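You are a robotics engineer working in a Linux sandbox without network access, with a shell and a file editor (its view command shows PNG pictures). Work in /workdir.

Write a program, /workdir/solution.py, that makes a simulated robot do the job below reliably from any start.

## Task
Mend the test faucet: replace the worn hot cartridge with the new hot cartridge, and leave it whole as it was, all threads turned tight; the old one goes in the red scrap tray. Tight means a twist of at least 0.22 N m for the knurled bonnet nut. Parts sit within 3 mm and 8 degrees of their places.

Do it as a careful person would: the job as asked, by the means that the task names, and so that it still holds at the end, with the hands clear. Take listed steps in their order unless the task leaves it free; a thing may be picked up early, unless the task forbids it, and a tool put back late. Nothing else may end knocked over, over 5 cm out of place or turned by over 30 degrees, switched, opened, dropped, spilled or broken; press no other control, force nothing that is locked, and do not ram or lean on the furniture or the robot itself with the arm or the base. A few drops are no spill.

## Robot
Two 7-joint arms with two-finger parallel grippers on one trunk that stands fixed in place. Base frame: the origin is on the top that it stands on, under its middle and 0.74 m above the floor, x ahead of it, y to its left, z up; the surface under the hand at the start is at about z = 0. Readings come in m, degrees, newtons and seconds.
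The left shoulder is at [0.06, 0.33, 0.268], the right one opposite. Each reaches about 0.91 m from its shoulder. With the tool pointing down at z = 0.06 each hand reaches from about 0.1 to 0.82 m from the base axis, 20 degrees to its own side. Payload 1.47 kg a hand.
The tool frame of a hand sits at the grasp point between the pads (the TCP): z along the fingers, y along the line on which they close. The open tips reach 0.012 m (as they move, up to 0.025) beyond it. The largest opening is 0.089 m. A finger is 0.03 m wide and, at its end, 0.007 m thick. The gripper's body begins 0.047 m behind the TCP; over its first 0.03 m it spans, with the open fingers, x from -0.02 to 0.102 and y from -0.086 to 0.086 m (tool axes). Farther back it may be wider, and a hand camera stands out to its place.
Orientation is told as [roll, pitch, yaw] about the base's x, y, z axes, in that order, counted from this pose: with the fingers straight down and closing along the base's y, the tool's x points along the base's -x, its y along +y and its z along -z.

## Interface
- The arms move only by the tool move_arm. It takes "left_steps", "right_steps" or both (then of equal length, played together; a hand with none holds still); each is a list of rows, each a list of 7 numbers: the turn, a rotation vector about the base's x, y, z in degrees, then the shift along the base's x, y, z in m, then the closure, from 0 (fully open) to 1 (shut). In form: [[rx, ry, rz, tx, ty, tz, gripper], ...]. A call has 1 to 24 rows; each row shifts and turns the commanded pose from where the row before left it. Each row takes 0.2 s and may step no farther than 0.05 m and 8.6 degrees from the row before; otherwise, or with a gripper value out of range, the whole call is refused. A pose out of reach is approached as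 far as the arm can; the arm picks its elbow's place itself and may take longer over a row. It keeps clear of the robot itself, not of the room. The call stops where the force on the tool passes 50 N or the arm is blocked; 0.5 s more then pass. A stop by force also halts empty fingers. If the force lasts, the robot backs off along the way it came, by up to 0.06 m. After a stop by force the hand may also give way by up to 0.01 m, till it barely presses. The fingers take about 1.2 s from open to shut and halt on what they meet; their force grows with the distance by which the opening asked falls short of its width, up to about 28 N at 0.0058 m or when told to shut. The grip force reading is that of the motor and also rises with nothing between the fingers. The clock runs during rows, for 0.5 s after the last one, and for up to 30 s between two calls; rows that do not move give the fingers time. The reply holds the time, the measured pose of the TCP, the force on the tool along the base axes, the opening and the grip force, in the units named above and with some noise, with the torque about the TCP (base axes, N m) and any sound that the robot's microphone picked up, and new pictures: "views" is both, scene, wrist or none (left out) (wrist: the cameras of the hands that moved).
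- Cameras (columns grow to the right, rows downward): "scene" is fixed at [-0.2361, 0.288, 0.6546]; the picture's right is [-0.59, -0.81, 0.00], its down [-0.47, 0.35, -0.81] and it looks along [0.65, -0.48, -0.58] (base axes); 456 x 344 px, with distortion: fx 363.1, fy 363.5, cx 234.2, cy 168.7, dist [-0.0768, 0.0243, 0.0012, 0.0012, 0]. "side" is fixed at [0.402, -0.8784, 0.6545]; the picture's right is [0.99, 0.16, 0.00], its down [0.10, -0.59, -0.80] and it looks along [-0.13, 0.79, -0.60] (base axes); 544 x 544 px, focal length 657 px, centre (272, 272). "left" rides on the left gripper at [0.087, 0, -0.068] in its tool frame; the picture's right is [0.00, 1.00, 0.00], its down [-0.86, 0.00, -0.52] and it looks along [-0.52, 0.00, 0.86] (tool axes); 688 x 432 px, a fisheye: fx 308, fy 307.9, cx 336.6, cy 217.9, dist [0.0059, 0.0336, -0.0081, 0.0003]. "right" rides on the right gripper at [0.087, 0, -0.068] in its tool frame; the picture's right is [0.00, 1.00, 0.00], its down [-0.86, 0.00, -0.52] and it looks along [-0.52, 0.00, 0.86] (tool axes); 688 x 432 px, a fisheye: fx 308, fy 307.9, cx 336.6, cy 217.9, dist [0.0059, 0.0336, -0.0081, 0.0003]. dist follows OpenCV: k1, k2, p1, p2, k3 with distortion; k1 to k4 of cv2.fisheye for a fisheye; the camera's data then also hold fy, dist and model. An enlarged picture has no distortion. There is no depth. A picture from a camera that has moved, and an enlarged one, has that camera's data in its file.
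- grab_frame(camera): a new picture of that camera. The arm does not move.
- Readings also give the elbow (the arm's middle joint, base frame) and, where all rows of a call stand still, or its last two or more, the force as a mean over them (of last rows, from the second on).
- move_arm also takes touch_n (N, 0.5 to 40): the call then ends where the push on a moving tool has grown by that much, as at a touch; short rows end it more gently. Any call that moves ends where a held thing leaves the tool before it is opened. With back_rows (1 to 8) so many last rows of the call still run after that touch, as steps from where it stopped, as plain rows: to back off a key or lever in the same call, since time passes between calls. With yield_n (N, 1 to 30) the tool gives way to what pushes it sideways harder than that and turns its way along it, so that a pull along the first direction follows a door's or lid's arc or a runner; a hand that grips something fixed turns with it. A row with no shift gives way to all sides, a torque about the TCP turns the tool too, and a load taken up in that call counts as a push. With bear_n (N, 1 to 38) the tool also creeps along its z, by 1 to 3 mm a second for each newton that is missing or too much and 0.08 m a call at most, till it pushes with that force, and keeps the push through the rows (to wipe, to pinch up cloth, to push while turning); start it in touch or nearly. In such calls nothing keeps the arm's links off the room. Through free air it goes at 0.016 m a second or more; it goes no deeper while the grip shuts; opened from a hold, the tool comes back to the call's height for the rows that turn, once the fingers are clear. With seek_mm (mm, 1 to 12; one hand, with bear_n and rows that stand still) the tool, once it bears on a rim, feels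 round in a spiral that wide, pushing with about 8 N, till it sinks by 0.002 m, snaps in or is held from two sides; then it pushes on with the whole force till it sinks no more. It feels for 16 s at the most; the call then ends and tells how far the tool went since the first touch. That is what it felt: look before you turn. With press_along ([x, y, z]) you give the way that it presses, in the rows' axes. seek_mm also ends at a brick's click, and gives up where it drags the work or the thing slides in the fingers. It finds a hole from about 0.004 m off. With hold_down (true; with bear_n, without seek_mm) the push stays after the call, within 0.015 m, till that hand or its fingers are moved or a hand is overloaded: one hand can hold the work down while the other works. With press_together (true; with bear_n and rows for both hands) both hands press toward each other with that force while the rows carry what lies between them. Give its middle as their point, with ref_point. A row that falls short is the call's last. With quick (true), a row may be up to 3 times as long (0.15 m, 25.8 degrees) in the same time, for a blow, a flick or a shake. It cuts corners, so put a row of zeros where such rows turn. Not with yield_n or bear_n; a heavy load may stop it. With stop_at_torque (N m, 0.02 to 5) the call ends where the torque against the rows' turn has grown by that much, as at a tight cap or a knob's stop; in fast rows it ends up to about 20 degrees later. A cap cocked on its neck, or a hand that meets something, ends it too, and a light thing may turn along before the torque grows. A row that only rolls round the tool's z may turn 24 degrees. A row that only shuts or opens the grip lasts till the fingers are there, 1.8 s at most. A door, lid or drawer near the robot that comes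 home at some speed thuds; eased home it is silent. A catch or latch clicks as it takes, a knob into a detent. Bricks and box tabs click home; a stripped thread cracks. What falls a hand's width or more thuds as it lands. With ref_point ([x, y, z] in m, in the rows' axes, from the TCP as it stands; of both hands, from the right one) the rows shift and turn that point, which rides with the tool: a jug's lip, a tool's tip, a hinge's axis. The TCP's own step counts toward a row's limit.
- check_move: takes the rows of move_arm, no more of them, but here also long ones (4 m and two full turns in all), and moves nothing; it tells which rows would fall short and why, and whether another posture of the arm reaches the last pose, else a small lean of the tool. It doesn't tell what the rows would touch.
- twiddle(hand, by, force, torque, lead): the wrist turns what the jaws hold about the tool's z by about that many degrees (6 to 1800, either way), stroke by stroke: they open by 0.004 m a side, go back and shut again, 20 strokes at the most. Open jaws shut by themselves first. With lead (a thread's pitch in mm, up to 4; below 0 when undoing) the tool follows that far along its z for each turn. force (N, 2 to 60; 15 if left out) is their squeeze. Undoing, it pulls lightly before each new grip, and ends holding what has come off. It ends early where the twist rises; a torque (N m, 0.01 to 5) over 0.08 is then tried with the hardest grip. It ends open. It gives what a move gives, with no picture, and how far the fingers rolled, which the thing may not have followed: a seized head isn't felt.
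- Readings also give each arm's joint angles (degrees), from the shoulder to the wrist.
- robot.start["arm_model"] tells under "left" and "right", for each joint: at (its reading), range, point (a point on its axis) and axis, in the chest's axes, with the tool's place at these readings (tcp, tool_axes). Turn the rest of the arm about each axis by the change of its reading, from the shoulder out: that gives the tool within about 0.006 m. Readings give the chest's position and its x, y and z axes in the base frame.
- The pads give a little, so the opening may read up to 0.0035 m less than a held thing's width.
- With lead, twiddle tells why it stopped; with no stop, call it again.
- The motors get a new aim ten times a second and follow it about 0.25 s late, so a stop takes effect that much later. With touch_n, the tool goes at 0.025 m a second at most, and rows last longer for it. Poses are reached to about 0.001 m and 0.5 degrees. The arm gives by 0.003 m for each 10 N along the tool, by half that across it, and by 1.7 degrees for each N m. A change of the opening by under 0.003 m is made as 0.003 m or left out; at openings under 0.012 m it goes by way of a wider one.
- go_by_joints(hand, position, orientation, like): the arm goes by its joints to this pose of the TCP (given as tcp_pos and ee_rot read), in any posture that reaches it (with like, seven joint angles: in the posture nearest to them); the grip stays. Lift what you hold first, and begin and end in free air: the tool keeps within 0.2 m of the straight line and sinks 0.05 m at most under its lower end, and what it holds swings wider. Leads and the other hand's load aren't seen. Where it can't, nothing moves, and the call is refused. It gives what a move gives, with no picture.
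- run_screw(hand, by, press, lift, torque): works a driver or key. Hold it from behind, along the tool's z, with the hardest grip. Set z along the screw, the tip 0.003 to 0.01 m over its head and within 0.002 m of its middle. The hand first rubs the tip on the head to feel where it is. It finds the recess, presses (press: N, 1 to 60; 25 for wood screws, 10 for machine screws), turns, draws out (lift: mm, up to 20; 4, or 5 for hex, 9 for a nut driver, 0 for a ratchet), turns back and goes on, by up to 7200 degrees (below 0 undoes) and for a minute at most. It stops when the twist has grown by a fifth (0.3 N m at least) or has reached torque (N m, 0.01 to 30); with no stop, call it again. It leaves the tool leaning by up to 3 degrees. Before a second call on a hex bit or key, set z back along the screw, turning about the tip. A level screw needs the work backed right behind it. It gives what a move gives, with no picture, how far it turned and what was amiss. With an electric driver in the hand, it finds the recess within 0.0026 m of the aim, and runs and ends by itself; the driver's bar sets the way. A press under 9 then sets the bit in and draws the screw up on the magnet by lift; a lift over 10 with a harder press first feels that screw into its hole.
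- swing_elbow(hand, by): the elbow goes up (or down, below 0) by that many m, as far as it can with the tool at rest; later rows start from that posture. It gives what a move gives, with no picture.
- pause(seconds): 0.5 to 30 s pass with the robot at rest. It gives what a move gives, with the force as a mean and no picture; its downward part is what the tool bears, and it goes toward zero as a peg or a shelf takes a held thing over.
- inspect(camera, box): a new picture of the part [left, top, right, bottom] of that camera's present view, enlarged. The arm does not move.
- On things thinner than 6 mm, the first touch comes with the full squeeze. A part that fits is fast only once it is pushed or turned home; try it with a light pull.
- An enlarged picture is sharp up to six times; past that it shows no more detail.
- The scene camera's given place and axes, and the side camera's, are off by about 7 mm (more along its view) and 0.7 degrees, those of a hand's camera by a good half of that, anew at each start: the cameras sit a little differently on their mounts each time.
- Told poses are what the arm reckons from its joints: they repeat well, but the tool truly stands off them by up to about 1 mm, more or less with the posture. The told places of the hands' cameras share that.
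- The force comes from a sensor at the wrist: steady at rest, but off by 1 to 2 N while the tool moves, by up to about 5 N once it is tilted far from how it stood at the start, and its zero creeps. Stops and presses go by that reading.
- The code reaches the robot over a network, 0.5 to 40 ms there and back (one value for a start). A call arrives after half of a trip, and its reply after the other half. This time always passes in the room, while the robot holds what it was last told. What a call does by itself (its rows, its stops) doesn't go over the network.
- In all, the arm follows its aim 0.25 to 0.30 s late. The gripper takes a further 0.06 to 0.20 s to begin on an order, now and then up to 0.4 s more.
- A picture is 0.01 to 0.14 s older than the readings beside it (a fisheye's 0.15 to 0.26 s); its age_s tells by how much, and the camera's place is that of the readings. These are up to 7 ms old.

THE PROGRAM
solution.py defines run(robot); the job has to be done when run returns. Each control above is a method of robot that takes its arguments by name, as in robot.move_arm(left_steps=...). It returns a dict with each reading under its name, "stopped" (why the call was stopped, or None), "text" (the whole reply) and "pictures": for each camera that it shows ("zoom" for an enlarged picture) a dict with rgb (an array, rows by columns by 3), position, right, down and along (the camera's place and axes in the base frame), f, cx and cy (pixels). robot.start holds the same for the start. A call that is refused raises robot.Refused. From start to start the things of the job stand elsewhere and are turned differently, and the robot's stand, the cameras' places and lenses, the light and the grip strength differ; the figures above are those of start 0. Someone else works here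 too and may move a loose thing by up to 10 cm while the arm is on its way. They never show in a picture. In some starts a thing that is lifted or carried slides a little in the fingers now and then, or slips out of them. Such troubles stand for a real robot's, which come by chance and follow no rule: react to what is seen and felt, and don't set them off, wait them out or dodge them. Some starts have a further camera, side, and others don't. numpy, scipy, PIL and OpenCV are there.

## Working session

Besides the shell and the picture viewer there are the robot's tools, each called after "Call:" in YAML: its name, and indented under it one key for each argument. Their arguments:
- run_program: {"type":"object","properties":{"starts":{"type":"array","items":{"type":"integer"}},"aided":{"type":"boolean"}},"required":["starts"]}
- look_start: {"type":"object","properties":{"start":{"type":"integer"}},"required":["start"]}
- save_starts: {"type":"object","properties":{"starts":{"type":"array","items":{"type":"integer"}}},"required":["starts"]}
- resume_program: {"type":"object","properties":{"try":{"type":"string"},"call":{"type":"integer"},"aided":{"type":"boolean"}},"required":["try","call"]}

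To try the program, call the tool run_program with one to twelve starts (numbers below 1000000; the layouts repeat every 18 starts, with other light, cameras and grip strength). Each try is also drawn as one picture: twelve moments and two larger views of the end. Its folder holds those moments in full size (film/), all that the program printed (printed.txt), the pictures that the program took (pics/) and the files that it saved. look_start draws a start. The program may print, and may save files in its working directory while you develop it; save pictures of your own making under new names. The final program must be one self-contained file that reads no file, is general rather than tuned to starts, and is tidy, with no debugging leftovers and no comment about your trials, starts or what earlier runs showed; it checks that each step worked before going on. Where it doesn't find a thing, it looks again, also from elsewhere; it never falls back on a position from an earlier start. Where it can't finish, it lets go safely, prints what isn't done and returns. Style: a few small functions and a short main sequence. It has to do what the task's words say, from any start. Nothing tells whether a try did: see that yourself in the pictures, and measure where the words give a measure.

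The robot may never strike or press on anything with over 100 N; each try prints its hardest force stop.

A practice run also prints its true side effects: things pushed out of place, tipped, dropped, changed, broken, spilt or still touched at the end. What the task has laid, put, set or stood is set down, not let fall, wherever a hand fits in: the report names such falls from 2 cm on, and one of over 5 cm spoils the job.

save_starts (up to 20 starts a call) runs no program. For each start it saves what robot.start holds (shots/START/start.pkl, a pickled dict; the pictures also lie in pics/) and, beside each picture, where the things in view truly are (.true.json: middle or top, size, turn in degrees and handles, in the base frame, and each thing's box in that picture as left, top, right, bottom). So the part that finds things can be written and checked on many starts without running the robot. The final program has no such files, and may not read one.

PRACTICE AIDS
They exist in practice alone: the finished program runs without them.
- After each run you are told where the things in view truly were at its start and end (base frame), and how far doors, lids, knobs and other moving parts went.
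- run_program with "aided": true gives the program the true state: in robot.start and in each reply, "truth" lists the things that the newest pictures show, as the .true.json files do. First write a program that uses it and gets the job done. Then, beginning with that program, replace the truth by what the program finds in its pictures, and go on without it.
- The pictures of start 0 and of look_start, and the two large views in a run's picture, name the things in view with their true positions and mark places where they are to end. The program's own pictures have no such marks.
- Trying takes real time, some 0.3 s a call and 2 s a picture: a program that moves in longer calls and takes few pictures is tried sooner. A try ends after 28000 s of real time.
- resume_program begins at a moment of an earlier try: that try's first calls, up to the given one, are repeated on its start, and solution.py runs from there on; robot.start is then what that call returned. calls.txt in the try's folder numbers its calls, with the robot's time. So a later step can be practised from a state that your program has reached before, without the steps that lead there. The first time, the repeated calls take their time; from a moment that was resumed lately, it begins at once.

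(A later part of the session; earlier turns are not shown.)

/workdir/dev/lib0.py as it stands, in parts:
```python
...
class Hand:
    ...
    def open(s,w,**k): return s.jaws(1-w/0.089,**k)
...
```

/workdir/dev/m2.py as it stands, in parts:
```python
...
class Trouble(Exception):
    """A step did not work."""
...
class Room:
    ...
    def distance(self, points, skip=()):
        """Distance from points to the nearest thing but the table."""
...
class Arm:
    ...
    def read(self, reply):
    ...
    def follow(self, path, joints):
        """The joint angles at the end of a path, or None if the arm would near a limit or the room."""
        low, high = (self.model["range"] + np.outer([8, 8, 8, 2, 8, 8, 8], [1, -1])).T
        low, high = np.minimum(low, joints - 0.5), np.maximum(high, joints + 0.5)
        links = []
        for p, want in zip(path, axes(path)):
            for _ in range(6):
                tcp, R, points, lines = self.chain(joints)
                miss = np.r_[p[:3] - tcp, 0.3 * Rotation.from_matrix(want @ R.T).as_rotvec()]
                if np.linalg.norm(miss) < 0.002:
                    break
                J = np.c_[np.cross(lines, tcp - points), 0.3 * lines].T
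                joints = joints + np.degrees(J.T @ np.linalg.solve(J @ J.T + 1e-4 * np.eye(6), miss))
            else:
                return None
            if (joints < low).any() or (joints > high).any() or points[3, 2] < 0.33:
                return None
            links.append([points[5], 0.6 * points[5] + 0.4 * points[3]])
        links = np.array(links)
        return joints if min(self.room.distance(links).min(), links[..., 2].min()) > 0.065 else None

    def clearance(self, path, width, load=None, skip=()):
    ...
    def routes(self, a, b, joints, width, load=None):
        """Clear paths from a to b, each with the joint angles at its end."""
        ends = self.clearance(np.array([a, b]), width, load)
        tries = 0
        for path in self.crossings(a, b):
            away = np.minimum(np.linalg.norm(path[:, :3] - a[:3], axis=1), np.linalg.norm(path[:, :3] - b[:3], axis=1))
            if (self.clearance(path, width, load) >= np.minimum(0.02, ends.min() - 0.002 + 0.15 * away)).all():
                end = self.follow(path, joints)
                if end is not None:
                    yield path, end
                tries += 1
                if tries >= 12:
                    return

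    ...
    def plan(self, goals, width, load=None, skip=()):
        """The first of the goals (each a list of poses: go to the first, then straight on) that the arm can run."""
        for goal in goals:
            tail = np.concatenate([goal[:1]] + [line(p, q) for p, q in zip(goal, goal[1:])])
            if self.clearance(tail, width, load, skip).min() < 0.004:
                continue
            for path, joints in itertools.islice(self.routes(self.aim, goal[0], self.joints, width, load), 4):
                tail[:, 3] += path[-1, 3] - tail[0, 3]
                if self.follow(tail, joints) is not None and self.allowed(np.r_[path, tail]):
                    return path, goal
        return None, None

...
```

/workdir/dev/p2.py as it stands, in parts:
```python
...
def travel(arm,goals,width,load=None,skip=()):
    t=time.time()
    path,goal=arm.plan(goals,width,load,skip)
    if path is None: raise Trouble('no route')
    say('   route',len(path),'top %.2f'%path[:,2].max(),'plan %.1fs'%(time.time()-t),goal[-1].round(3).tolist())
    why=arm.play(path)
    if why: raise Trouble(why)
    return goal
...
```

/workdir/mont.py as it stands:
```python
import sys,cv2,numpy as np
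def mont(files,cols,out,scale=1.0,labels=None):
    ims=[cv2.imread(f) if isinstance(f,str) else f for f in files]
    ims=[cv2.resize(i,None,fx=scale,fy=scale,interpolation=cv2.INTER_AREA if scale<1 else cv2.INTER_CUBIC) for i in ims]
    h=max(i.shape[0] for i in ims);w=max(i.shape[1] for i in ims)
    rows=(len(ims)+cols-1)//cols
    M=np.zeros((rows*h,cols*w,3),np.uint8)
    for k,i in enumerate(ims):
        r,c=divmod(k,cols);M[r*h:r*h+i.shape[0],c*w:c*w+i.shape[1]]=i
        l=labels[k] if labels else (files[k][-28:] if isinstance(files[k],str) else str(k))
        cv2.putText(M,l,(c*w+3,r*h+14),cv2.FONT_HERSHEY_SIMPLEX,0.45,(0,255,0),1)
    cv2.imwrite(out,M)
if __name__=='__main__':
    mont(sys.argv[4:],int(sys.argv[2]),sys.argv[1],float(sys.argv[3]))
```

```bash
cd /workdir; for s in 18 19 20 21 22 23 24 25 26 27 30 31; do echo == $s; grep -E "TRUTH|MOVED|GAP|heard" runs/014_start$s/log.txt | sed -E 's/ T \[[^]]*\]//; s/ j \[[^]]*\]//' | grep -v "seated\|down\|parked\|touched" | cut -c1-140; done
```

```text
== 18
  r  t=42.1 [0.283, -0.0421, 0.1113, -44.7, -0.1] F [0.0, 0.0, -0.7] w 0.0454 ['heard: pop']
TRUTH lifted knob [0.283, -0.042, 0.125] -45.0 0 in hand [ 0.6 -0.1 11.3] dyaw -0.2
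TRUTH carried knob [0.204, -0.12, 0.055] -45.0 0 in hand [ 0.7 -0.4 11.4] dyaw -0.2
TRUTH above new [0.15, 0.081, 0.028] 33.0 0 in hand [-0.4  0.8 91.4] dyaw 77.7
TRUTH picked new [0.15, 0.08, 0.068] 33.0 0 in hand [-0.9  0.5 21.7] dyaw 77.8
TRUTH carried new [0.198, 0.042, 0.068] 33.0 0 in hand [-1.  -0.  21.9] dyaw 77.7
TRUTH above knob [0.205, -0.12, 0.016] -45.0 0 in hand [-0.2  0.1 80. ] dyaw 0.2
TRUTH picked knob [0.205, -0.119, 0.055] -45.0 0 in hand [ 0.5  0.1 11.1] dyaw 0.2
TRUTH carried knob [0.283, -0.041, 0.125] -45.0 0 in hand [ 0.9  0.2 10.7] dyaw 0.2
GAP knob 0.0015000000000000013
TRUTH pushed knob [0.283, -0.042, 0.094] -45.0 0 in hand [ 0.1 -0.  10.4] dyaw 0.2
TRUTH fitted knob [0.283, -0.042, 0.094] -45.0 0 in hand [-0.2  0.8 60.4] dyaw 0.2
== 19
  r jaws t=40.6 [0.2115, -0.0426, 0.1028, -44.7, 0.0] F [0.2, 0.2, 0.1] w 0.0455 ['heard: pop']
TRUTH lifted knob [0.212, -0.043, 0.125] -45.0 1 in hand [-0.4  0.1 10.7] dyaw -0.3
TRUTH carried knob [0.134, 0.05, 0.055] -15.0 1 in hand [-0.4  0.3 10.7] dyaw -0.1
TRUTH above new [0.257, 0.077, 0.028] 86.0 0 in hand [-0.3 -0.2 92.1] dyaw 100.9
TRUTH picked new [0.256, 0.076, 0.068] 86.0 0 in hand [-0.1 -0.6 21.6] dyaw 100.9
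TRUTH carried new [0.198, 0.1, 0.069] 86.0 0 in hand [-0.6  0.4 21.4] dyaw 100.9
TRUTH above knob [0.134, 0.049, 0.016] -15.0 0 in hand [-0.5  0.5 80.2] dyaw -0.1
TRUTH picked knob [0.133, 0.048, 0.056] -15.0 0 in hand [ 0.6 -0.4 10.6] dyaw -0.1
TRUTH carried knob [0.212, -0.043, 0.125] -45.0 0 in hand [ 0.2 -0.2 10.8] dyaw 0.0
GAP knob 0.0013000000000000095
TRUTH pushed knob [0.212, -0.042, 0.094] -45.0 0 in hand [ 0.4 -0.3 10.3] dyaw -0.1
TRUTH fitted knob [0.212, -0.042, 0.094] -45.0 0 in hand [-0.4  1.2 60.9] dyaw 0.0
== 20
  l  t=53.2 [0.4523, 0.2105, 0.1111, -135.4002, -0.1] F [-0.2, 0.2, -0.6] w 0.0455 ['heard: pop']
TRUTH lifted knob [0.453, 0.212, 0.126] -135.0 0 in hand [ 1.4 -1.4 10.8] dyaw 0.4
TRUTH carried knob [0.374, 0.289, 0.056] -135.0 0 in hand [ 0.9 -0.6 10. ] dyaw 0.4
TRUTH above new [0.564, 0.25, 0.028] 35.0 0 in hand [ 0.2  0.9 92.1] dyaw 170.4
TRUTH picked new [0.562, 0.251, 0.069] 34.0 0 in hand [-0.2 -1.2 21.2] dyaw 169.4
TRUTH carried new [0.537, 0.298, 0.069] 34.0 0 in hand [ 0.5 -0.6 20.9] dyaw 169.5
TRUTH above knob [0.375, 0.29, 0.016] -135.0 0 in hand [ 0.1  0.4 80.2] dyaw -0.1
TRUTH picked knob [0.374, 0.291, 0.056] -135.0 0 in hand [ 0.4 -0.7 10.4] dyaw 0.0
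TRUTH carried knob [0.453, 0.213, 0.125] -135.0 0 in hand [ 0.4 -0.6 10.7] dyaw 0.0
GAP knob 0.0011000000000000038
  l  t=104.3 [0.4534, 0.2118, 0.1007, -134.9007, 0.4] F [-14.0, 2.5, 28.3] w 0.0455 ['heard: snap']
TRUTH pushed knob [0.453, 0.212, 0.092] -135.0 0 in hand [-1.6 -0.2  1.8] dyaw -0.1
TRUTH fitted knob [0.453, 0.212, 0.092] -135.0 0 in hand [-0.2  0.6 62.4] dyaw -0.1
== 21
  r  t=41.4 [0.2831, -0.0422, 0.1114, -44.9997, -0.1] F [-0.3, -0.2, -0.9] w 0.0456 ['heard: pop']
TRUTH lifted knob [0.283, -0.042, 0.126] -45.0 0 in hand [ 0.2  0.2 10.1] dyaw -0.0
TRUTH carried knob [0.204, -0.12, 0.056] -45.0 0 in hand [ 0.8  0.  10.3] dyaw -0.0
TRUTH above new [0.244, 0.082, 0.028] 55.0 0 in hand [ 0.5  0.8 91.6] dyaw 99.9
TRUTH picked new [0.243, 0.082, 0.068] 55.0 0 in hand [ 0.7  0.2 22.2] dyaw 99.9
TRUTH carried new [0.197, 0.043, 0.068] 55.0 0 in hand [ 0.8  0.3 21.7] dyaw 99.9
TRUTH above knob [0.205, -0.12, 0.016] -45.0 0 in hand [-0.2  1.1 80.5] dyaw -0.0
TRUTH picked knob [0.204, -0.12, 0.055] -45.0 0 in hand [ 0.5 -0.1 11. ] dyaw 0.0
TRUTH carried knob [0.282, -0.042, 0.125] -45.0 0 in hand [ 0.3 -0.5 10.8] dyaw 0.0
GAP knob 0.0013000000000000095
TRUTH pushed knob [0.283, -0.042, 0.094] -45.0 0 in hand [ 0.4 -0.1 10.3] dyaw 0.0
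TRUTH fitted knob [0.283, -0.042, 0.094] -45.0 0 in hand [-0.7  0.5 61. ] dyaw 0.0
== 22
  r  t=43.3 [0.2123, 0.027, 0.1355, -44.8, 0.0] F [0.1, 0.1, -0.6] w 0.0456 ['heard: pop']
TRUTH lifted knob [0.211, 0.027, 0.124] -45.0 1 in hand [ 0.9 -0.9 11.5] dyaw -0.2
  r  t=45.4 [0.1342, -0.0506, 0.0793, -74.801, -0.3] F [0.1, 0.0, 0.4] w 0.0248 ['heard: thud', 'stopped in row 8 (right hand): the held thi
== 23
  r  t=52.2 [0.2705, -0.1279, 0.1097, -89.699, 0.2] F [-2.8, 0.0, -1.8] w 0.0456 ['heard: pop']
TRUTH lifted knob [0.272, -0.13, 0.126] -90.0 0 in hand [-1.9  0.1 10.2] dyaw -0.3
TRUTH carried knob [0.162, -0.1, 0.055] -90.0 0 in hand [-1.9  0.5 11.3] dyaw -0.3
TRUTH above new [0.031, -0.184, 0.028] 68.0 0 in hand [31.8 -0.2 86.9] dyaw -172.0
TRUTH picked new [0.031, -0.185, 0.067] 67.0 1 in hand [ 8.   0.3 21.3] dyaw -173.1
TRUTH carried new [0.27, -0.01, 0.067] 67.0 0 in hand [ 8.  -0.2 21.8] dyaw -173.0
TRUTH above knob [0.162, -0.1, 0.016] -90.0 0 in hand [ 0.2  0.4 79.9] dyaw 0.0
TRUTH picked knob [0.162, -0.1, 0.055] -90.0 0 in hand [ 0.1  0.4 10.8] dyaw 0.0
TRUTH carried knob [0.27, -0.13, 0.125] -90.0 0 in hand [-0.  -0.4 10.5] dyaw 0.1
GAP knob 0.0013000000000000095
TRUTH pushed knob [0.27, -0.13, 0.093] -90.0 0 in hand [ 0.1 -0.4 11.3] dyaw 0.0
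TRUTH fitted knob [0.27, -0.13, 0.094] -90.0 0 in hand [ 0.1  0.2 60.8] dyaw 0.1
== 24
  r  t=42.2 [0.2471, -0.0069, 0.1113, -44.9998, -0.1] F [-0.1, -0.2, -0.5] w 0.0456 ['heard: pop']
TRUTH lifted knob [0.247, -0.007, 0.125] -45.0 0 in hand [-0.1 -0.  11.1] dyaw 0.0
TRUTH carried knob [0.169, -0.086, 0.055] -75.0 0 in hand [-0.8  0.  10.6] dyaw -0.1
TRUTH above new [0.175, 0.115, 0.028] 110.0 0 in hand [ 0.2 -0.1 91.3] dyaw -175.1
TRUTH picked new [0.175, 0.116, 0.068] 110.0 0 in hand [ 1.7 -0.2 22.3] dyaw -175.0
TRUTH carried new [0.162, 0.079, 0.067] 110.0 0 in hand [ 2.1 -0.4 22.8] dyaw -175.0
TRUTH above knob [0.169, -0.085, 0.016] -75.0 0 in hand [ 0.6  0.7 80.2] dyaw 0.0
TRUTH picked knob [0.168, -0.086, 0.056] -75.0 0 in hand [-0.2 -0.   9.7] dyaw -0.1
TRUTH carried knob [0.246, -0.008, 0.126] -45.0 0 in hand [-0.1 -0.8  9.8] dyaw 0.1
GAP knob 0.0007000000000000062
  r  t=91.7 [0.2473, -0.0066, 0.0995, -45.2002, 0.1] F [-4.4, -10.9, 27.7] w 0.0456 ['heard: snap']
TRUTH pushed knob [0.247, -0.007, 0.092] -45.0 0 in hand [-1.1 -0.5  0.1] dyaw 0.2
TRUTH fitted knob [0.247, -0.007, 0.092] -45.0 0 in hand [-0.3  1.1 62.3] dyaw 0.1
== 25
  r jaws t=52.1 [0.2708, -0.1298, 0.1024, -89.7009, -0.1] F [-2.8, 0.7, 0.2] w 0.0455 ['heard: pop']
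TRUTH lifted knob [0.272, -0.13, 0.126] -90.0 0 in hand [-0.4  0.3 10. ] dyaw -0.3
TRUTH carried knob [0.161, -0.101, 0.056] -90.0 0 in hand [-0.8  0.  10. ] dyaw -0.3
TRUTH above new [0.088, -0.22, 0.028] 66.0 0 in hand [46.3 -1.3 79.5] dyaw 155.9
== 26
  r jaws t=47.4 [0.1765, -0.008, 0.1035, -44.8, -0.0] F [0.1, 0.2, -0.1] w 0.0455 ['heard: pop']
TRUTH lifted knob [0.177, -0.007, 0.126] -45.0 0 in hand [ 0.5  0.8 10.9] dyaw -0.2
TRUTH carried knob [0.424, -0.213, 0.056] -75.0 0 in hand [ 0.3  0.1 10.6] dyaw -0.3
TRUTH above new [0.096, -0.204, 0.028] 9.0 0 in hand [31.3 -0.7 86.3] dyaw 83.7
TRUTH picked new [0.097, -0.204, 0.068] 9.0 1 in hand [ 7.1  0.6 21. ] dyaw 83.7
TRUTH carried new [-0.077, -0.119, 0.067] 69.0 1 in hand [ 7.2  0.4 21.8] dyaw 83.8
== 27
  l  t=44.4 [0.4526, 0.212, 0.1106, -135.0, 0.0] F [-0.4, 0.6, -0.7] w 0.0455 ['heard: pop']
TRUTH lifted knob [0.453, 0.211, 0.131] -135.0 0 in hand [-0.4  0.2  4.9] dyaw -0.0
TRUTH carried knob [0.367, 0.283, 0.061] -135.0 0 in hand [-0.2 -0.6  4.4] dyaw 0.0
TRUTH above new [0.439, 0.314, 0.028] -169.0 0 in hand [ 0.3  0.3 91.9] dyaw -34.0
TRUTH picked new [0.438, 0.314, 0.068] -169.0 0 in hand [-0.1 -0.1 22. ] dyaw -34.0
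TRUTH carried new [0.537, 0.297, 0.065] -169.0 0 in hand [ 0.  -0.4 24.6] dyaw -34.0
TRUTH above knob [0.37, 0.281, 0.016] -135.0 0 in hand [-0.   0.4 80.4] dyaw 0.0
TRUTH picked knob [0.37, 0.281, 0.056] -135.0 0 in hand [-0.3  0.5 10.6] dyaw 0.0
TRUTH carried knob [0.453, 0.211, 0.125] -135.0 0 in hand [-0.3 -0.1 11.2] dyaw 0.0
GAP knob 0.010700000000000001
  l  t=96.0 [0.4532, 0.2129, 0.1023, -134.9003, -0.1] F [-14.0, 6.7, 27.7] w 0.0455 ['heard: snap']
TRUTH pushed knob [0.453, 0.212, 0.092] -135.0 0 in hand [-0.8  0.5 10.3] dyaw -0.1
TRUTH fitted knob [0.453, 0.212, 0.092] -135.0 0 in hand [-0.1  0.1 63.6] dyaw -0.1
== 30
  r  t=50.2 [0.2111, -0.0429, 0.112, -44.6005, 0.1] F [2.2, 2.3, -0.1] w 0.0456 ['heard: pop']
TRUTH lifted knob [0.211, -0.043, 0.123] -45.0 1 in hand [ 0.3 -0.2 13.2] dyaw -0.3
TRUTH carried knob [0.133, 0.049, 0.053] -15.0 1 in hand [ 0.  -0.1 13.1] dyaw -0.2
TRUTH above new [0.271, -0.248, 0.028] 152.0 0 in hand [ 1.4 -0.6 92.1] dyaw 136.9
TRUTH picked new [0.271, -0.247, 0.069] 152.0 0 in hand [ 0.3  0.2 21.2] dyaw 137.0
TRUTH carried new [0.197, 0.1, 0.068] 122.0 0 in hand [ 0.9 -0.3 21.7] dyaw 136.8
TRUTH above knob [0.133, 0.049, 0.016] -15.0 0 in hand [-0.9  0.2 79.7] dyaw -0.2
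TRUTH picked knob [0.133, 0.048, 0.056] -15.0 0 in hand [-0.7 -0.5  9.8] dyaw -0.1
TRUTH carried knob [0.212, -0.043, 0.125] -45.0 0 in hand [-0.7  0.1 10.6] dyaw 0.0
GAP knob -0.0010000000000000009
TRUTH pushed knob [0.212, -0.042, 0.094] -45.0 0 in hand [-0.2 -0.4  8. ] dyaw -0.1
TRUTH fitted knob [0.212, -0.042, 0.094] -45.0 0 in hand [-0.3  0.1 60.9] dyaw -0.1
== 31
  r  t=42.5 [0.2836, -0.0424, 0.1112, -44.8, 0.1] F [-0.4, 0.1, -0.3] w 0.0456 ['heard: pop']
TRUTH lifted knob [0.283, -0.043, 0.125] -45.0 0 in hand [ 0.3  0.3 11.2] dyaw -0.2
TRUTH carried knob [0.198, 0.042, 0.054] -45.0 0 in hand [ 0.2 -0.1 11.1] dyaw -0.2
TRUTH above new [0.177, -0.101, 0.028] 37.0 0 in hand [-0.7  0.5 91.7] dyaw 81.9
TRUTH picked new [0.176, -0.101, 0.069] 38.0 0 in hand [-0.2 -0.3 21.6] dyaw 82.8
TRUTH carried new [0.205, -0.12, 0.068] 38.0 0 in hand [-0.4  0.1 22.3] dyaw 82.8
TRUTH above knob [0.208, 0.05, 0.016] -45.0 0 in hand [-2.2 11.7 80.2] dyaw -0.2
MOVED knob
TRUTH above knob [0.283, 0.092, 0.016] -40.0 0 in hand [-22.4  82.5  79.7] dyaw 4.9
MOVED knob
TRUTH above knob [0.283, 0.092, 0.016] -40.0 0 in hand [ 0.8  0.6 80. ] dyaw 0.2
TRUTH picked knob [0.283, 0.092, 0.056] -40.0 0 in hand [ 0.3  0.  10.4] dyaw 0.2
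TRUTH carried knob [0.282, -0.042, 0.125] -44.0 0 in hand [ 0.6 -0.3 11.1] dyaw 1.0
GAP knob 0.0011000000000000038
TRUTH pushed knob [0.283, -0.042, 0.094] -44.0 0 in hand [ 0.2 -0.2 10.1] dyaw 1.0
TRUTH fitted knob [0.283, -0.042, 0.094] -44.0 0 in hand [ 0.5 -0.1 61. ] dyaw 1.0
```

```bash
cd /workdir && tail -32 runs/014_start22/log.txt | cut -c1-260; echo; grep -B12 -A8 "TRUTH pushed" runs/014_start18/log.txt | cut -c1-300;  grep -B8 -A1 "TRUTH pushed" runs/014_start27/log.txt | cut -c1-300; grep -B8 FAILED runs/014_start25/log.txt | cut -c1-250
```

```text
   route 9 top 0.33 plan 0.2s [0.212, 0.028, 0.22, 136.989, 0.0]
  r  t=22.6 [0.2127, 0.0274, 0.2198, -222.8998, -0.1] F [0.0, 0.1, 0.2] T [-0.01, 0.0, 0.0] w 0.0887 j [47, -16, 18, 134, 6, 61, 105] []
   route 16 top 0.22 plan 0.2s [0.212, 0.028, 0.18, 246.989, 0.0]
  r  t=27.4 [0.2123, 0.0266, 0.1799, -112.9, 0.0] F [0.0, 0.1, -0.1] T [-0.03, 0.01, 0.0] w 0.0887 j [61, -12, 6, 138, 1, 54, -1] []
   route 16 top 0.18 plan 0.2s [0.212, 0.028, 0.14, 356.989, 0.0]
  r  t=32.1 [0.2125, 0.0275, 0.1396, -3.1003, -0.2] F [0.2, -0.1, 0.3] T [0.01, 0.03, 0.0] w 0.0887 j [70, -8, -2, 142, -1, 47, -109] []
  r jaws t=34.7 [0.2124, 0.0274, 0.1399, -2.6, -0.2] F [0.1, -0.2, 0.1] T [0.02, 0.02, 0.01] w 0.0619 j [70, -8, -3, 142, -1, 47, -110] []
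   route 7 top 0.15 plan 0.2s [0.212, 0.028, 0.103, -45.0, 0.0]
  r  t=36.6 [0.2121, 0.0273, 0.1551, -44.9, 0.0] F [0.3, 0.0, 0.0] T [0.0, 0.04, 0.0] w 0.0619 j [70, -10, -3, 140, -1, 50, -68] []
TRUTH seated knob [0.212, 0.028, 0.092] -45.0 0 in hand [ 0.6  0.4 63.1] dyaw -0.1
  r  t=37.6 [0.2123, 0.0269, 0.1329, -44.7, -0.1] F [0.1, -0.2, 0.1] T [0.03, 0.02, 0.0] w 0.0619 j [70, -7, -3, 142, -1, 45, -68] []
  r  t=39.4 [0.2125, 0.0274, 0.1029, -44.7, -0.1] F [0.0, 0.0, 0.3] T [-0.01, 0.0, 0.01] w 0.0619 j [70, -4, -3, 144, 0, 40, -68] []
  r jaws t=40.9 [0.2129, 0.0278, 0.1034, -44.8, 0.0] F [1.5, 1.2, 2.4] T [-0.23, 0.25, 0.02] w 0.0456 j [70, -3, -3, 144, 0, 40, -68] []
  r  t=42.2 [0.2128, 0.0278, 0.1034, -44.8, 0.0] F [6.3, 10.0, -16.0] T [0.0, 0.09, 0.06] w 0.0456 j [70, -3, -3, 144, 0, 40, -68] []
  r  t=43.3 [0.2123, 0.027, 0.1355, -44.8, 0.0] F [0.1, 0.1, -0.6] T [-0.02, 0.01, 0.0] w 0.0456 j [69, -8, -2, 142, 0, 46, -68] ['heard: pop']
TRUTH lifted knob [0.211, 0.027, 0.124] -45.0 1 in hand [ 0.9 -0.9 11.5] dyaw -0.2
   route 8 top 0.14 plan 0.3s [0.134, -0.05, 0.031, -75.0, 0.0]
  r  t=45.4 [0.1342, -0.0506, 0.0793, -74.801, -0.3] F [0.1, 0.0, 0.4] T [-0.01, 0.01, 0.0] w 0.0248 j [68, -19, 8, 164, 4, 36, -33] ['heard: thud', 'stopped in row 8 (right hand): the held thing left the tool; the commanded pose is now the measured one']
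FAILED stopped in row 8 (right hand): the held thing left the tool; the commanded pose is now the measured one Traceback (most recent call last):
  File "solution.py", line 443, in run
    MODE(robot); say('DONE'); print('DONE')
    ~~~~^^^^^^^
  File "solution.py", line 437, in short
    take_off(main,'knob',room,[fy]); park(main,'knob',room)
                                     ~~~~^^^^^^^^^^^^^^^^^^
  File "solution.py", line 319, in park
    g=travel(arm,gs,p['w']+0.02,load_of(name),('tray',))
  File "solution.py", line 298, in travel
    if why: raise Trouble(why)
            ^^^^^^^^^^^^^^^^^^
<run_path>.Trouble: stopped in row 8 (right hand): the held thing left the tool; the commanded pose is now the measured one


TRUTH down knob [0.205, -0.12, 0.016] -45.0 0 in hand [-0.   0.   9.8] dyaw 0.2
  r jaws t=79.7 [0.2048, -0.12, 0.0264, -45.2, 0.1] F [0.0, -0.3, 0.3] T [0.03, 0.0, 0.0] w 0.0454 j [56, -13, 0, 172, 0, 21, -80] []
  r  t=81.2 [0.2053, -0.1195, 0.0661, -45.2, 0.1] F [-0.2, -0.1, -0.7] T [0.0, -0.03, -0.01] w 0.0454 j [56, -24, 0, 171, 0, 33, -79] []
TRUTH picked knob [0.205, -0.119, 0.055] -45.0 0 in hand [ 0.5  0.1 11.1] dyaw 0.2
   route 8 top 0.14 plan 0.2s [0.283, -0.042, 0.136, -45.0, 0.0]
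  r  t=83.4 [0.2835, -0.0418, 0.1357, -45.2, 0.1] F [-0.3, -0.1, -0.4] T [0.02, -0.06, 0.0] w 0.0454 j [54, -12, -2, 146, 0, 46, -82] []
TRUTH carried knob [0.283, -0.041, 0.125] -45.0 0 in hand [ 0.9  0.2 10.7] dyaw 0.2
  r  t=84.2 [0.2828, -0.0416, 0.1223, -45.2, 0.1] F [0.2, -0.2, -0.2] T [0.02, 0.02, -0.01] w 0.0454 j [54, -11, -2, 148, 0, 43, -82] []
  r  t=86.4 [0.2831, -0.0421, 0.1045, -45.2, 0.1] F [-0.2, -0.4, 0.4] T [0.02, -0.01, 0.0] w 0.0454 j [54, -8, -2, 149, 0, 40, -82] ["stopped in row 8 (right hand): the force on the tool changed by as much as was asked; the commanded pose now lies on the row's line, as far along as the tool got"]
GAP knob 0.0015000000000000013
TRUTH touched knob [0.283, -0.042, 0.094] -45.0 0 in hand [ 0.1 -0.  10.5] dyaw 0.2
  r  t=89.0 [0.2831, -0.0421, 0.1044, -45.2, 0.1] F [-1.1, -1.4, 2.1] T [-0.02, 0.0, 0.0] w 0.0454 j [54, -8, -2, 149, 0, 40, -82] ["stopped in row 8 (right hand): the force on the tool changed by as much as was asked; the commanded pose now lies on the row's line, as far along as the tool got"]
TRUTH pushed knob [0.283, -0.042, 0.094] -45.0 0 in hand [ 0.1 -0.  10.4] dyaw 0.2
  r jaws t=90.3 [0.2831, -0.0421, 0.1044, -45.2, 0.1] F [-0.1, 0.1, 0.1] T [-0.01, -0.02, 0.0] w 0.0611 j [54, -8, -2, 149, 0, 40, -82] []
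  r  t=91.5 [0.2824, -0.0425, 0.1544, -45.2, 0.1] F [0.1, -0.2, 0.0] T [0.02, 0.01, -0.01] w 0.0611 j [54, -15, -2, 145, 0, 49, -82] []
TRUTH fitted knob [0.283, -0.042, 0.094] -45.0 0 in hand [-0.2  0.8 60.4] dyaw 0.2
DONE
TRUTH carried knob [0.453, 0.211, 0.125] -135.0 0 in hand [-0.3 -0.1 11.2] dyaw 0.0
  l  t=87.6 [0.4532, 0.2124, 0.122, -135.0002, -0.1] F [-0.2, -0.5, -0.2] T [0.07, -0.02, 0.01] w 0.0455 j [38, -2, -22, 138, -1, 44, 62] []
  l  t=89.0 [0.4533, 0.212, 0.1137, -135.0002, -0.1] F [-0.3, -0.4, -0.5] T [0.07, -0.01, 0.0] w 0.0455 j [38, -1, -22, 139, 0, 42, 62] ["stopped in row 5 (left hand): the force on the tool changed by as much as was asked; the commanded pose now lies on the row's line, as far along as the tool got"]
GAP knob 0.010700000000000001
TRUTH touched knob [0.453, 0.212, 0.103] -135.0 0 in hand [-0.2 -0.2 10.7] dyaw 0.0
  l  t=91.4 [0.4531, 0.2125, 0.1066, -135.0002, -0.1] F [-0.2, 0.5, -0.1] T [-0.04, 0.04, 0.0] w 0.0455 j [38, 0, -22, 139, 0, 41, 62] []
  l  t=93.7 [0.4535, 0.2124, 0.1042, -135.0003, -0.2] F [-6.9, 2.3, 14.2] T [0.1, 0.16, 0.0] w 0.0455 j [38, 0, -21, 139, 0, 41, 61] []
  l  t=96.0 [0.4532, 0.2129, 0.1023, -134.9003, -0.1] F [-14.0, 6.7, 27.7] T [0.18, 0.28, 0.01] w 0.0455 j [38, 0, -21, 139, 0, 40, 62] ['heard: snap']
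TRUTH pushed knob [0.453, 0.212, 0.092] -135.0 0 in hand [-0.8  0.5 10.3] dyaw -0.1
  l jaws t=97.8 [0.453, 0.2131, 0.1021, -134.9002, -0.1] F [0.0, -0.2, -0.1] T [0.02, -0.01, 0.0] w 0.0611 j [38, 0, -21, 140, 0, 40, 62] []
TRUTH parked knob [0.162, -0.1, 0.016] -90.0 0 in hand [-0.2  0.8 80.3] dyaw -0.3
  r jaws t=65.2 [0.1616, -0.0998, 0.0962, -89.6997, 0.1] F [-0.1, 0.1, 0.1] T [-0.02, 0.0, 0.0] w 0.0325 j [52, -33, 17, 170, 14, 43, -34] []
   route 7 top 0.12 plan 0.8s [0.088, -0.22, 0.05, -89.7, -30.0]
  r  t=67.5 [0.089, -0.2205, 0.12, -89.9003, -29.9003] F [0.8, 0.2, 0.5] T [0.02, 0.11, -0.06] w 0.0325 j [58, -44, 27, 168, 10, 82, -21] []
TRUTH above new [0.088, -0.22, 0.028] 66.0 0 in hand [46.3 -1.3 79.5] dyaw 155.9
  r  t=71.0 [0.0882, -0.2203, 0.0498, -90.1, -30.0] F [0.6, 0.2, 0.7] T [0.02, 0.09, -0.05] w 0.0325 j [56, -28, 33, 173, 12, 61, -17] []
TRUTH down new [0.088, -0.22, 0.028] 66.0 0 in hand [11.2 -0.2 18.7] dyaw 156.1
  r jaws t=72.7 [0.0881, -0.2202, 0.05, -90.1, -30.0] F [0.5, 0.4, 1.3] T [-0.01, 0.12, -0.05] w 0.0188 j [56, -28, 33, 173, 12, 61, -17] []
FAILED bad grip Traceback (most recent call last):
```

```bash
cd /workdir && cat > dev/data.py <<'EOF'
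import pickle,glob,cv2,numpy as np,sys
sys.path.insert(0,'/workdir')
from mont import mont
def load(run):
    D=pickle.load(open(f'/workdir/runs/{run}/data.pkl','rb'))
    for d in D:
        d['pic']={k:(np.array(v) if isinstance(v,list) else v) for k,v in d['pic'].items()}
        d['pic']['rgb']=cv2.imdecode(d['pic']['rgb'],1); d['run']=run
    return D
def runs(pat): return sorted(p.split('/')[-2] for p in glob.glob(f'/workdir/runs/{pat}/data.pkl'))
EOF
python3 - <<'EOF'
import sys; sys.path.insert(0,'/workdir/dev')
from data import *
ims=[];lab=[]
for r in ['014_start18','014_start22','014_start23','014_start31']:
    for d in load(r):
        if d['kind']=='zoom': ims.append(d['pic']['rgb'][:,:,::-1].copy()); lab.append(f"{r[9:]} {d['tag']} {d['name']}")
print(len(ims),{k:v for k,v in d['pic'].items() if k!='rgb'})
mont(ims[:24],6,'view/a.png',0.42,lab)
EOF
```

```text
24 {'position': array([0.2217, 0.0184, 0.2231]), 'right': array([0.7063, 0.7079, 0.0034]), 'down': array([ 0.6033, -0.6045,  0.52  ]), 'along': array([ 0.3701, -0.3653, -0.8541]), 'f': 1265.3, 'cx': 344.1, 'cy': 287.3, 'age_s': 0.156}
```

View /workdir/view/a.png

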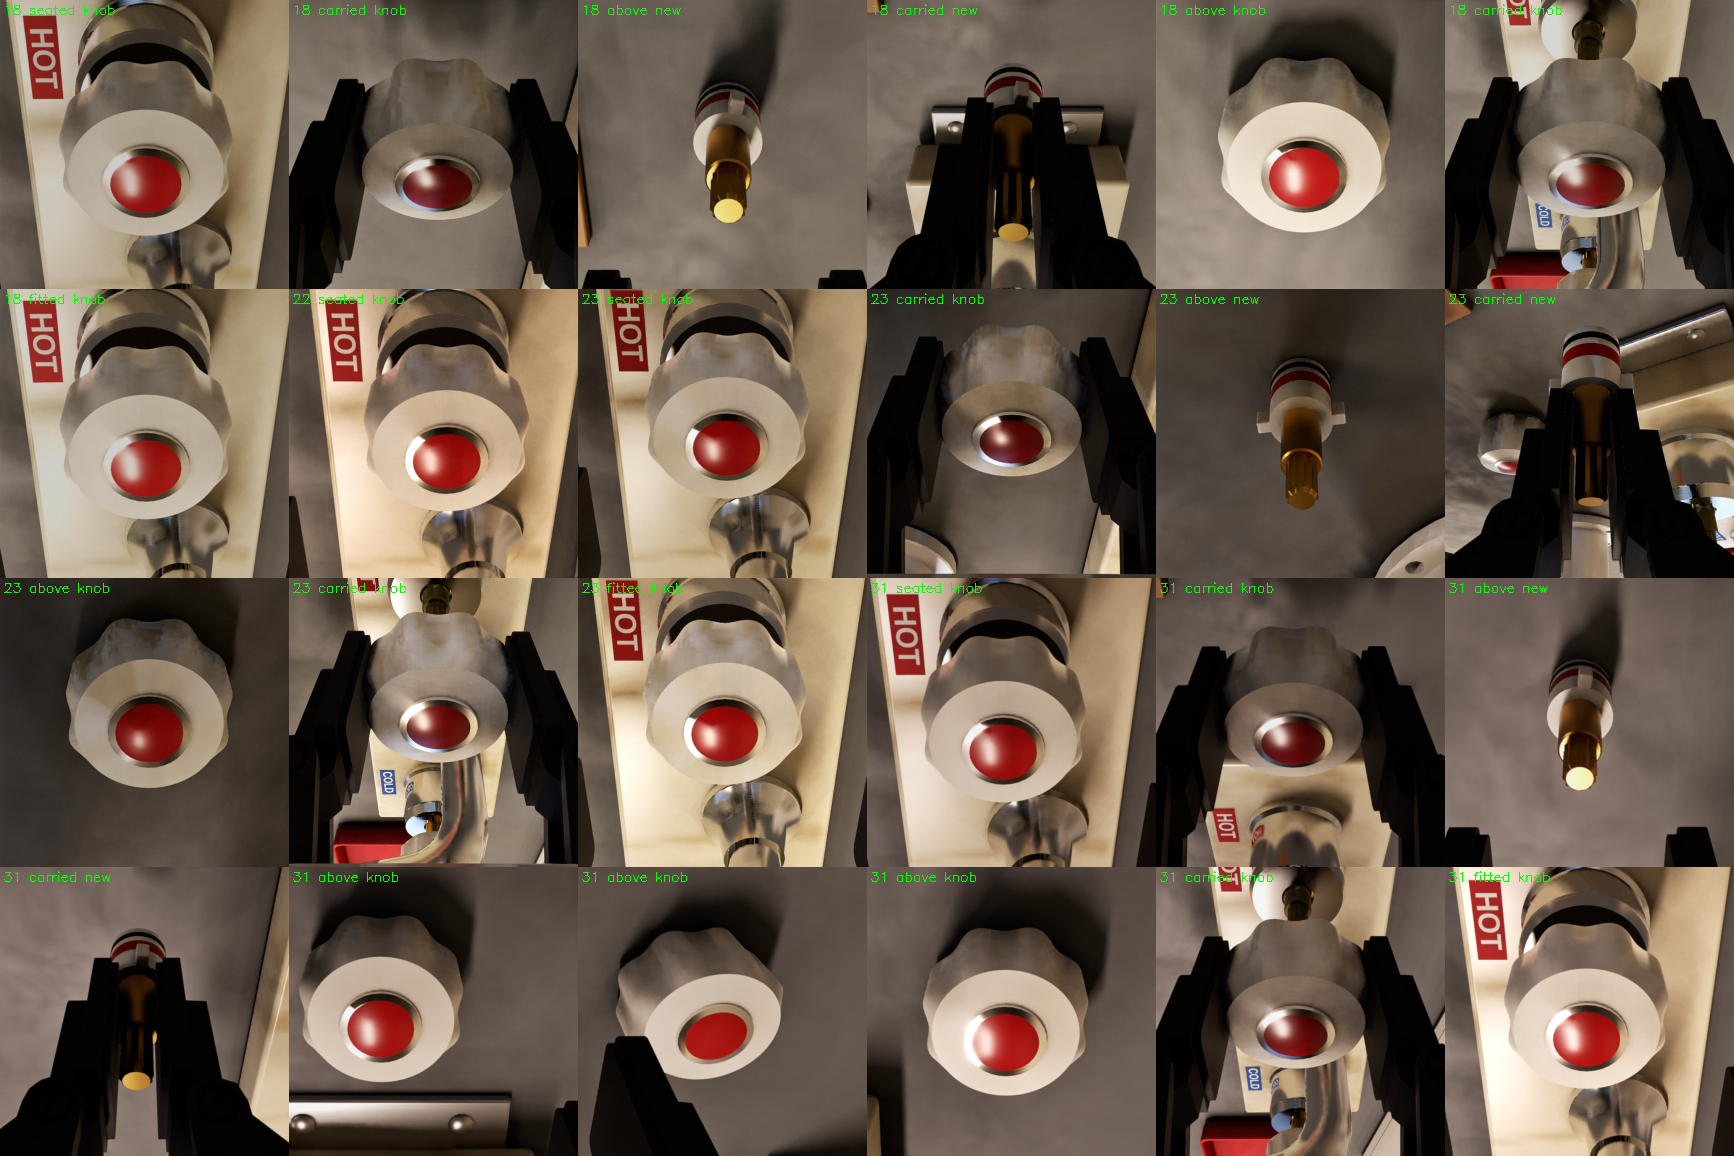

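```bash
cd /workdir && python3 - <<'EOF'
s=open('dev/m2.py').read()
s=s.replace("""            else:
                return None
            if (joints < low).any() or (joints > high).any() or points[3, 2] < 0.33:
                return None""","""            else:
                WHY['noconv']+=1; return None
            if (joints < low).any() or (joints > high).any() or points[3, 2] < 0.33:
                WHY['j%s'%(np.nonzero((joints<low)|(joints>high))[0]+1)]+=1; return None""")
s=s.replace("        links = np.array(links)\n","        links = np.array(links)\n        WHY['links']+=min(self.room.distance(links).min(), links[..., 2].min()) <= 0.065\n")
s=s.replace("< 0.004:\n                continue","< 0.004:\n                WHY['tail']+=1; continue")
s=s.replace("        for goal in goals:\n","        WHY.clear()\n        for goal in goals:\n            WHY['goals']+=1\n")
s=s.replace("                tries += 1\n","                tries += 1; WHY['clearpaths']+=1\n")
s=s.replace("UP = np","import collections; WHY=collections.Counter()\nUP = np")
open('dev/m2.py','w').write(s)
p=open('dev/p2.py').read()
p=p.replace("raise Trouble('no route')","raise Trouble('no route %s from %s %s'%(dict(WHY),arm.aim.round(3),arm.joints.round()))")
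open('dev/p2.py','w').write(p)
EOF
cat dev/m2.py dev/p2.py > solution.py && time python3 dev/mock.py 10 11 14 16 | grep -v File
```

```text
10 FAILED no route {'goals': 2, 'tail': 1, 'j[]': 7, 'clearpaths': 12, 'j[7]': 5} from [  0.282  -0.212   0.113 165.    -30.   ] [-59. -33.  72. 146.  39.  83.  -2.]
   clock 167 relay [] max plan 0.8
   parked [('knob', [0.17, -0.08]), ('sleeve', [0.16, 0.08]), ('nut', [0.22, 0.13]), ('old', [0.47, -0.32]), ('new', [0.28, -0.21])]
11 FAILED no route {'goals': 12, 'j[1]': 63, 'clearpaths': 96, 'j[7]': 25, 'tail': 4, 'j[]': 8} from [  0.453   0.212   0.16  225.      0.   ] [ 127.   17. -112.  135.   20.   53.   47.]
   clock 129  [] max plan 0.0
   parked [('knob', [0.38, 0.29]), ('sleeve', [0.54, 0.3]), ('nut', [0.43, 0.35])]
14 FAILED no route {'goals': 1, 'j[7]': 12, 'clearpaths': 12} from [ 0.149 -0.063  0.073 24.     0.   ] [ -1. -75.  78. 159.  73.  80. 176.]
   clock 290  [] max plan 0.1
   parked [('knob', [0.21, -0.12]), ('sleeve', [0.15, -0.06]), ('nut', [0.18, 0.09]), ('old', [0.51, -0.35])]
16 FAILED no route {'goals': 60, 'tail': 60} from [   0.142   -0.014    0.117 -135.       0.   ] [ 15. -25.  62. 148.  30.  48.  99.]
   clock 149 relay [] max plan 0.0
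   parked [('knob', [0.38, 0.29]), ('sleeve', [0.54, 0.3]), ('nut', [0.43, 0.35]), ('old', [0.14, -0.01])]
real	0m7.777s
user	0m7.883s
sys	0m0.064s
```

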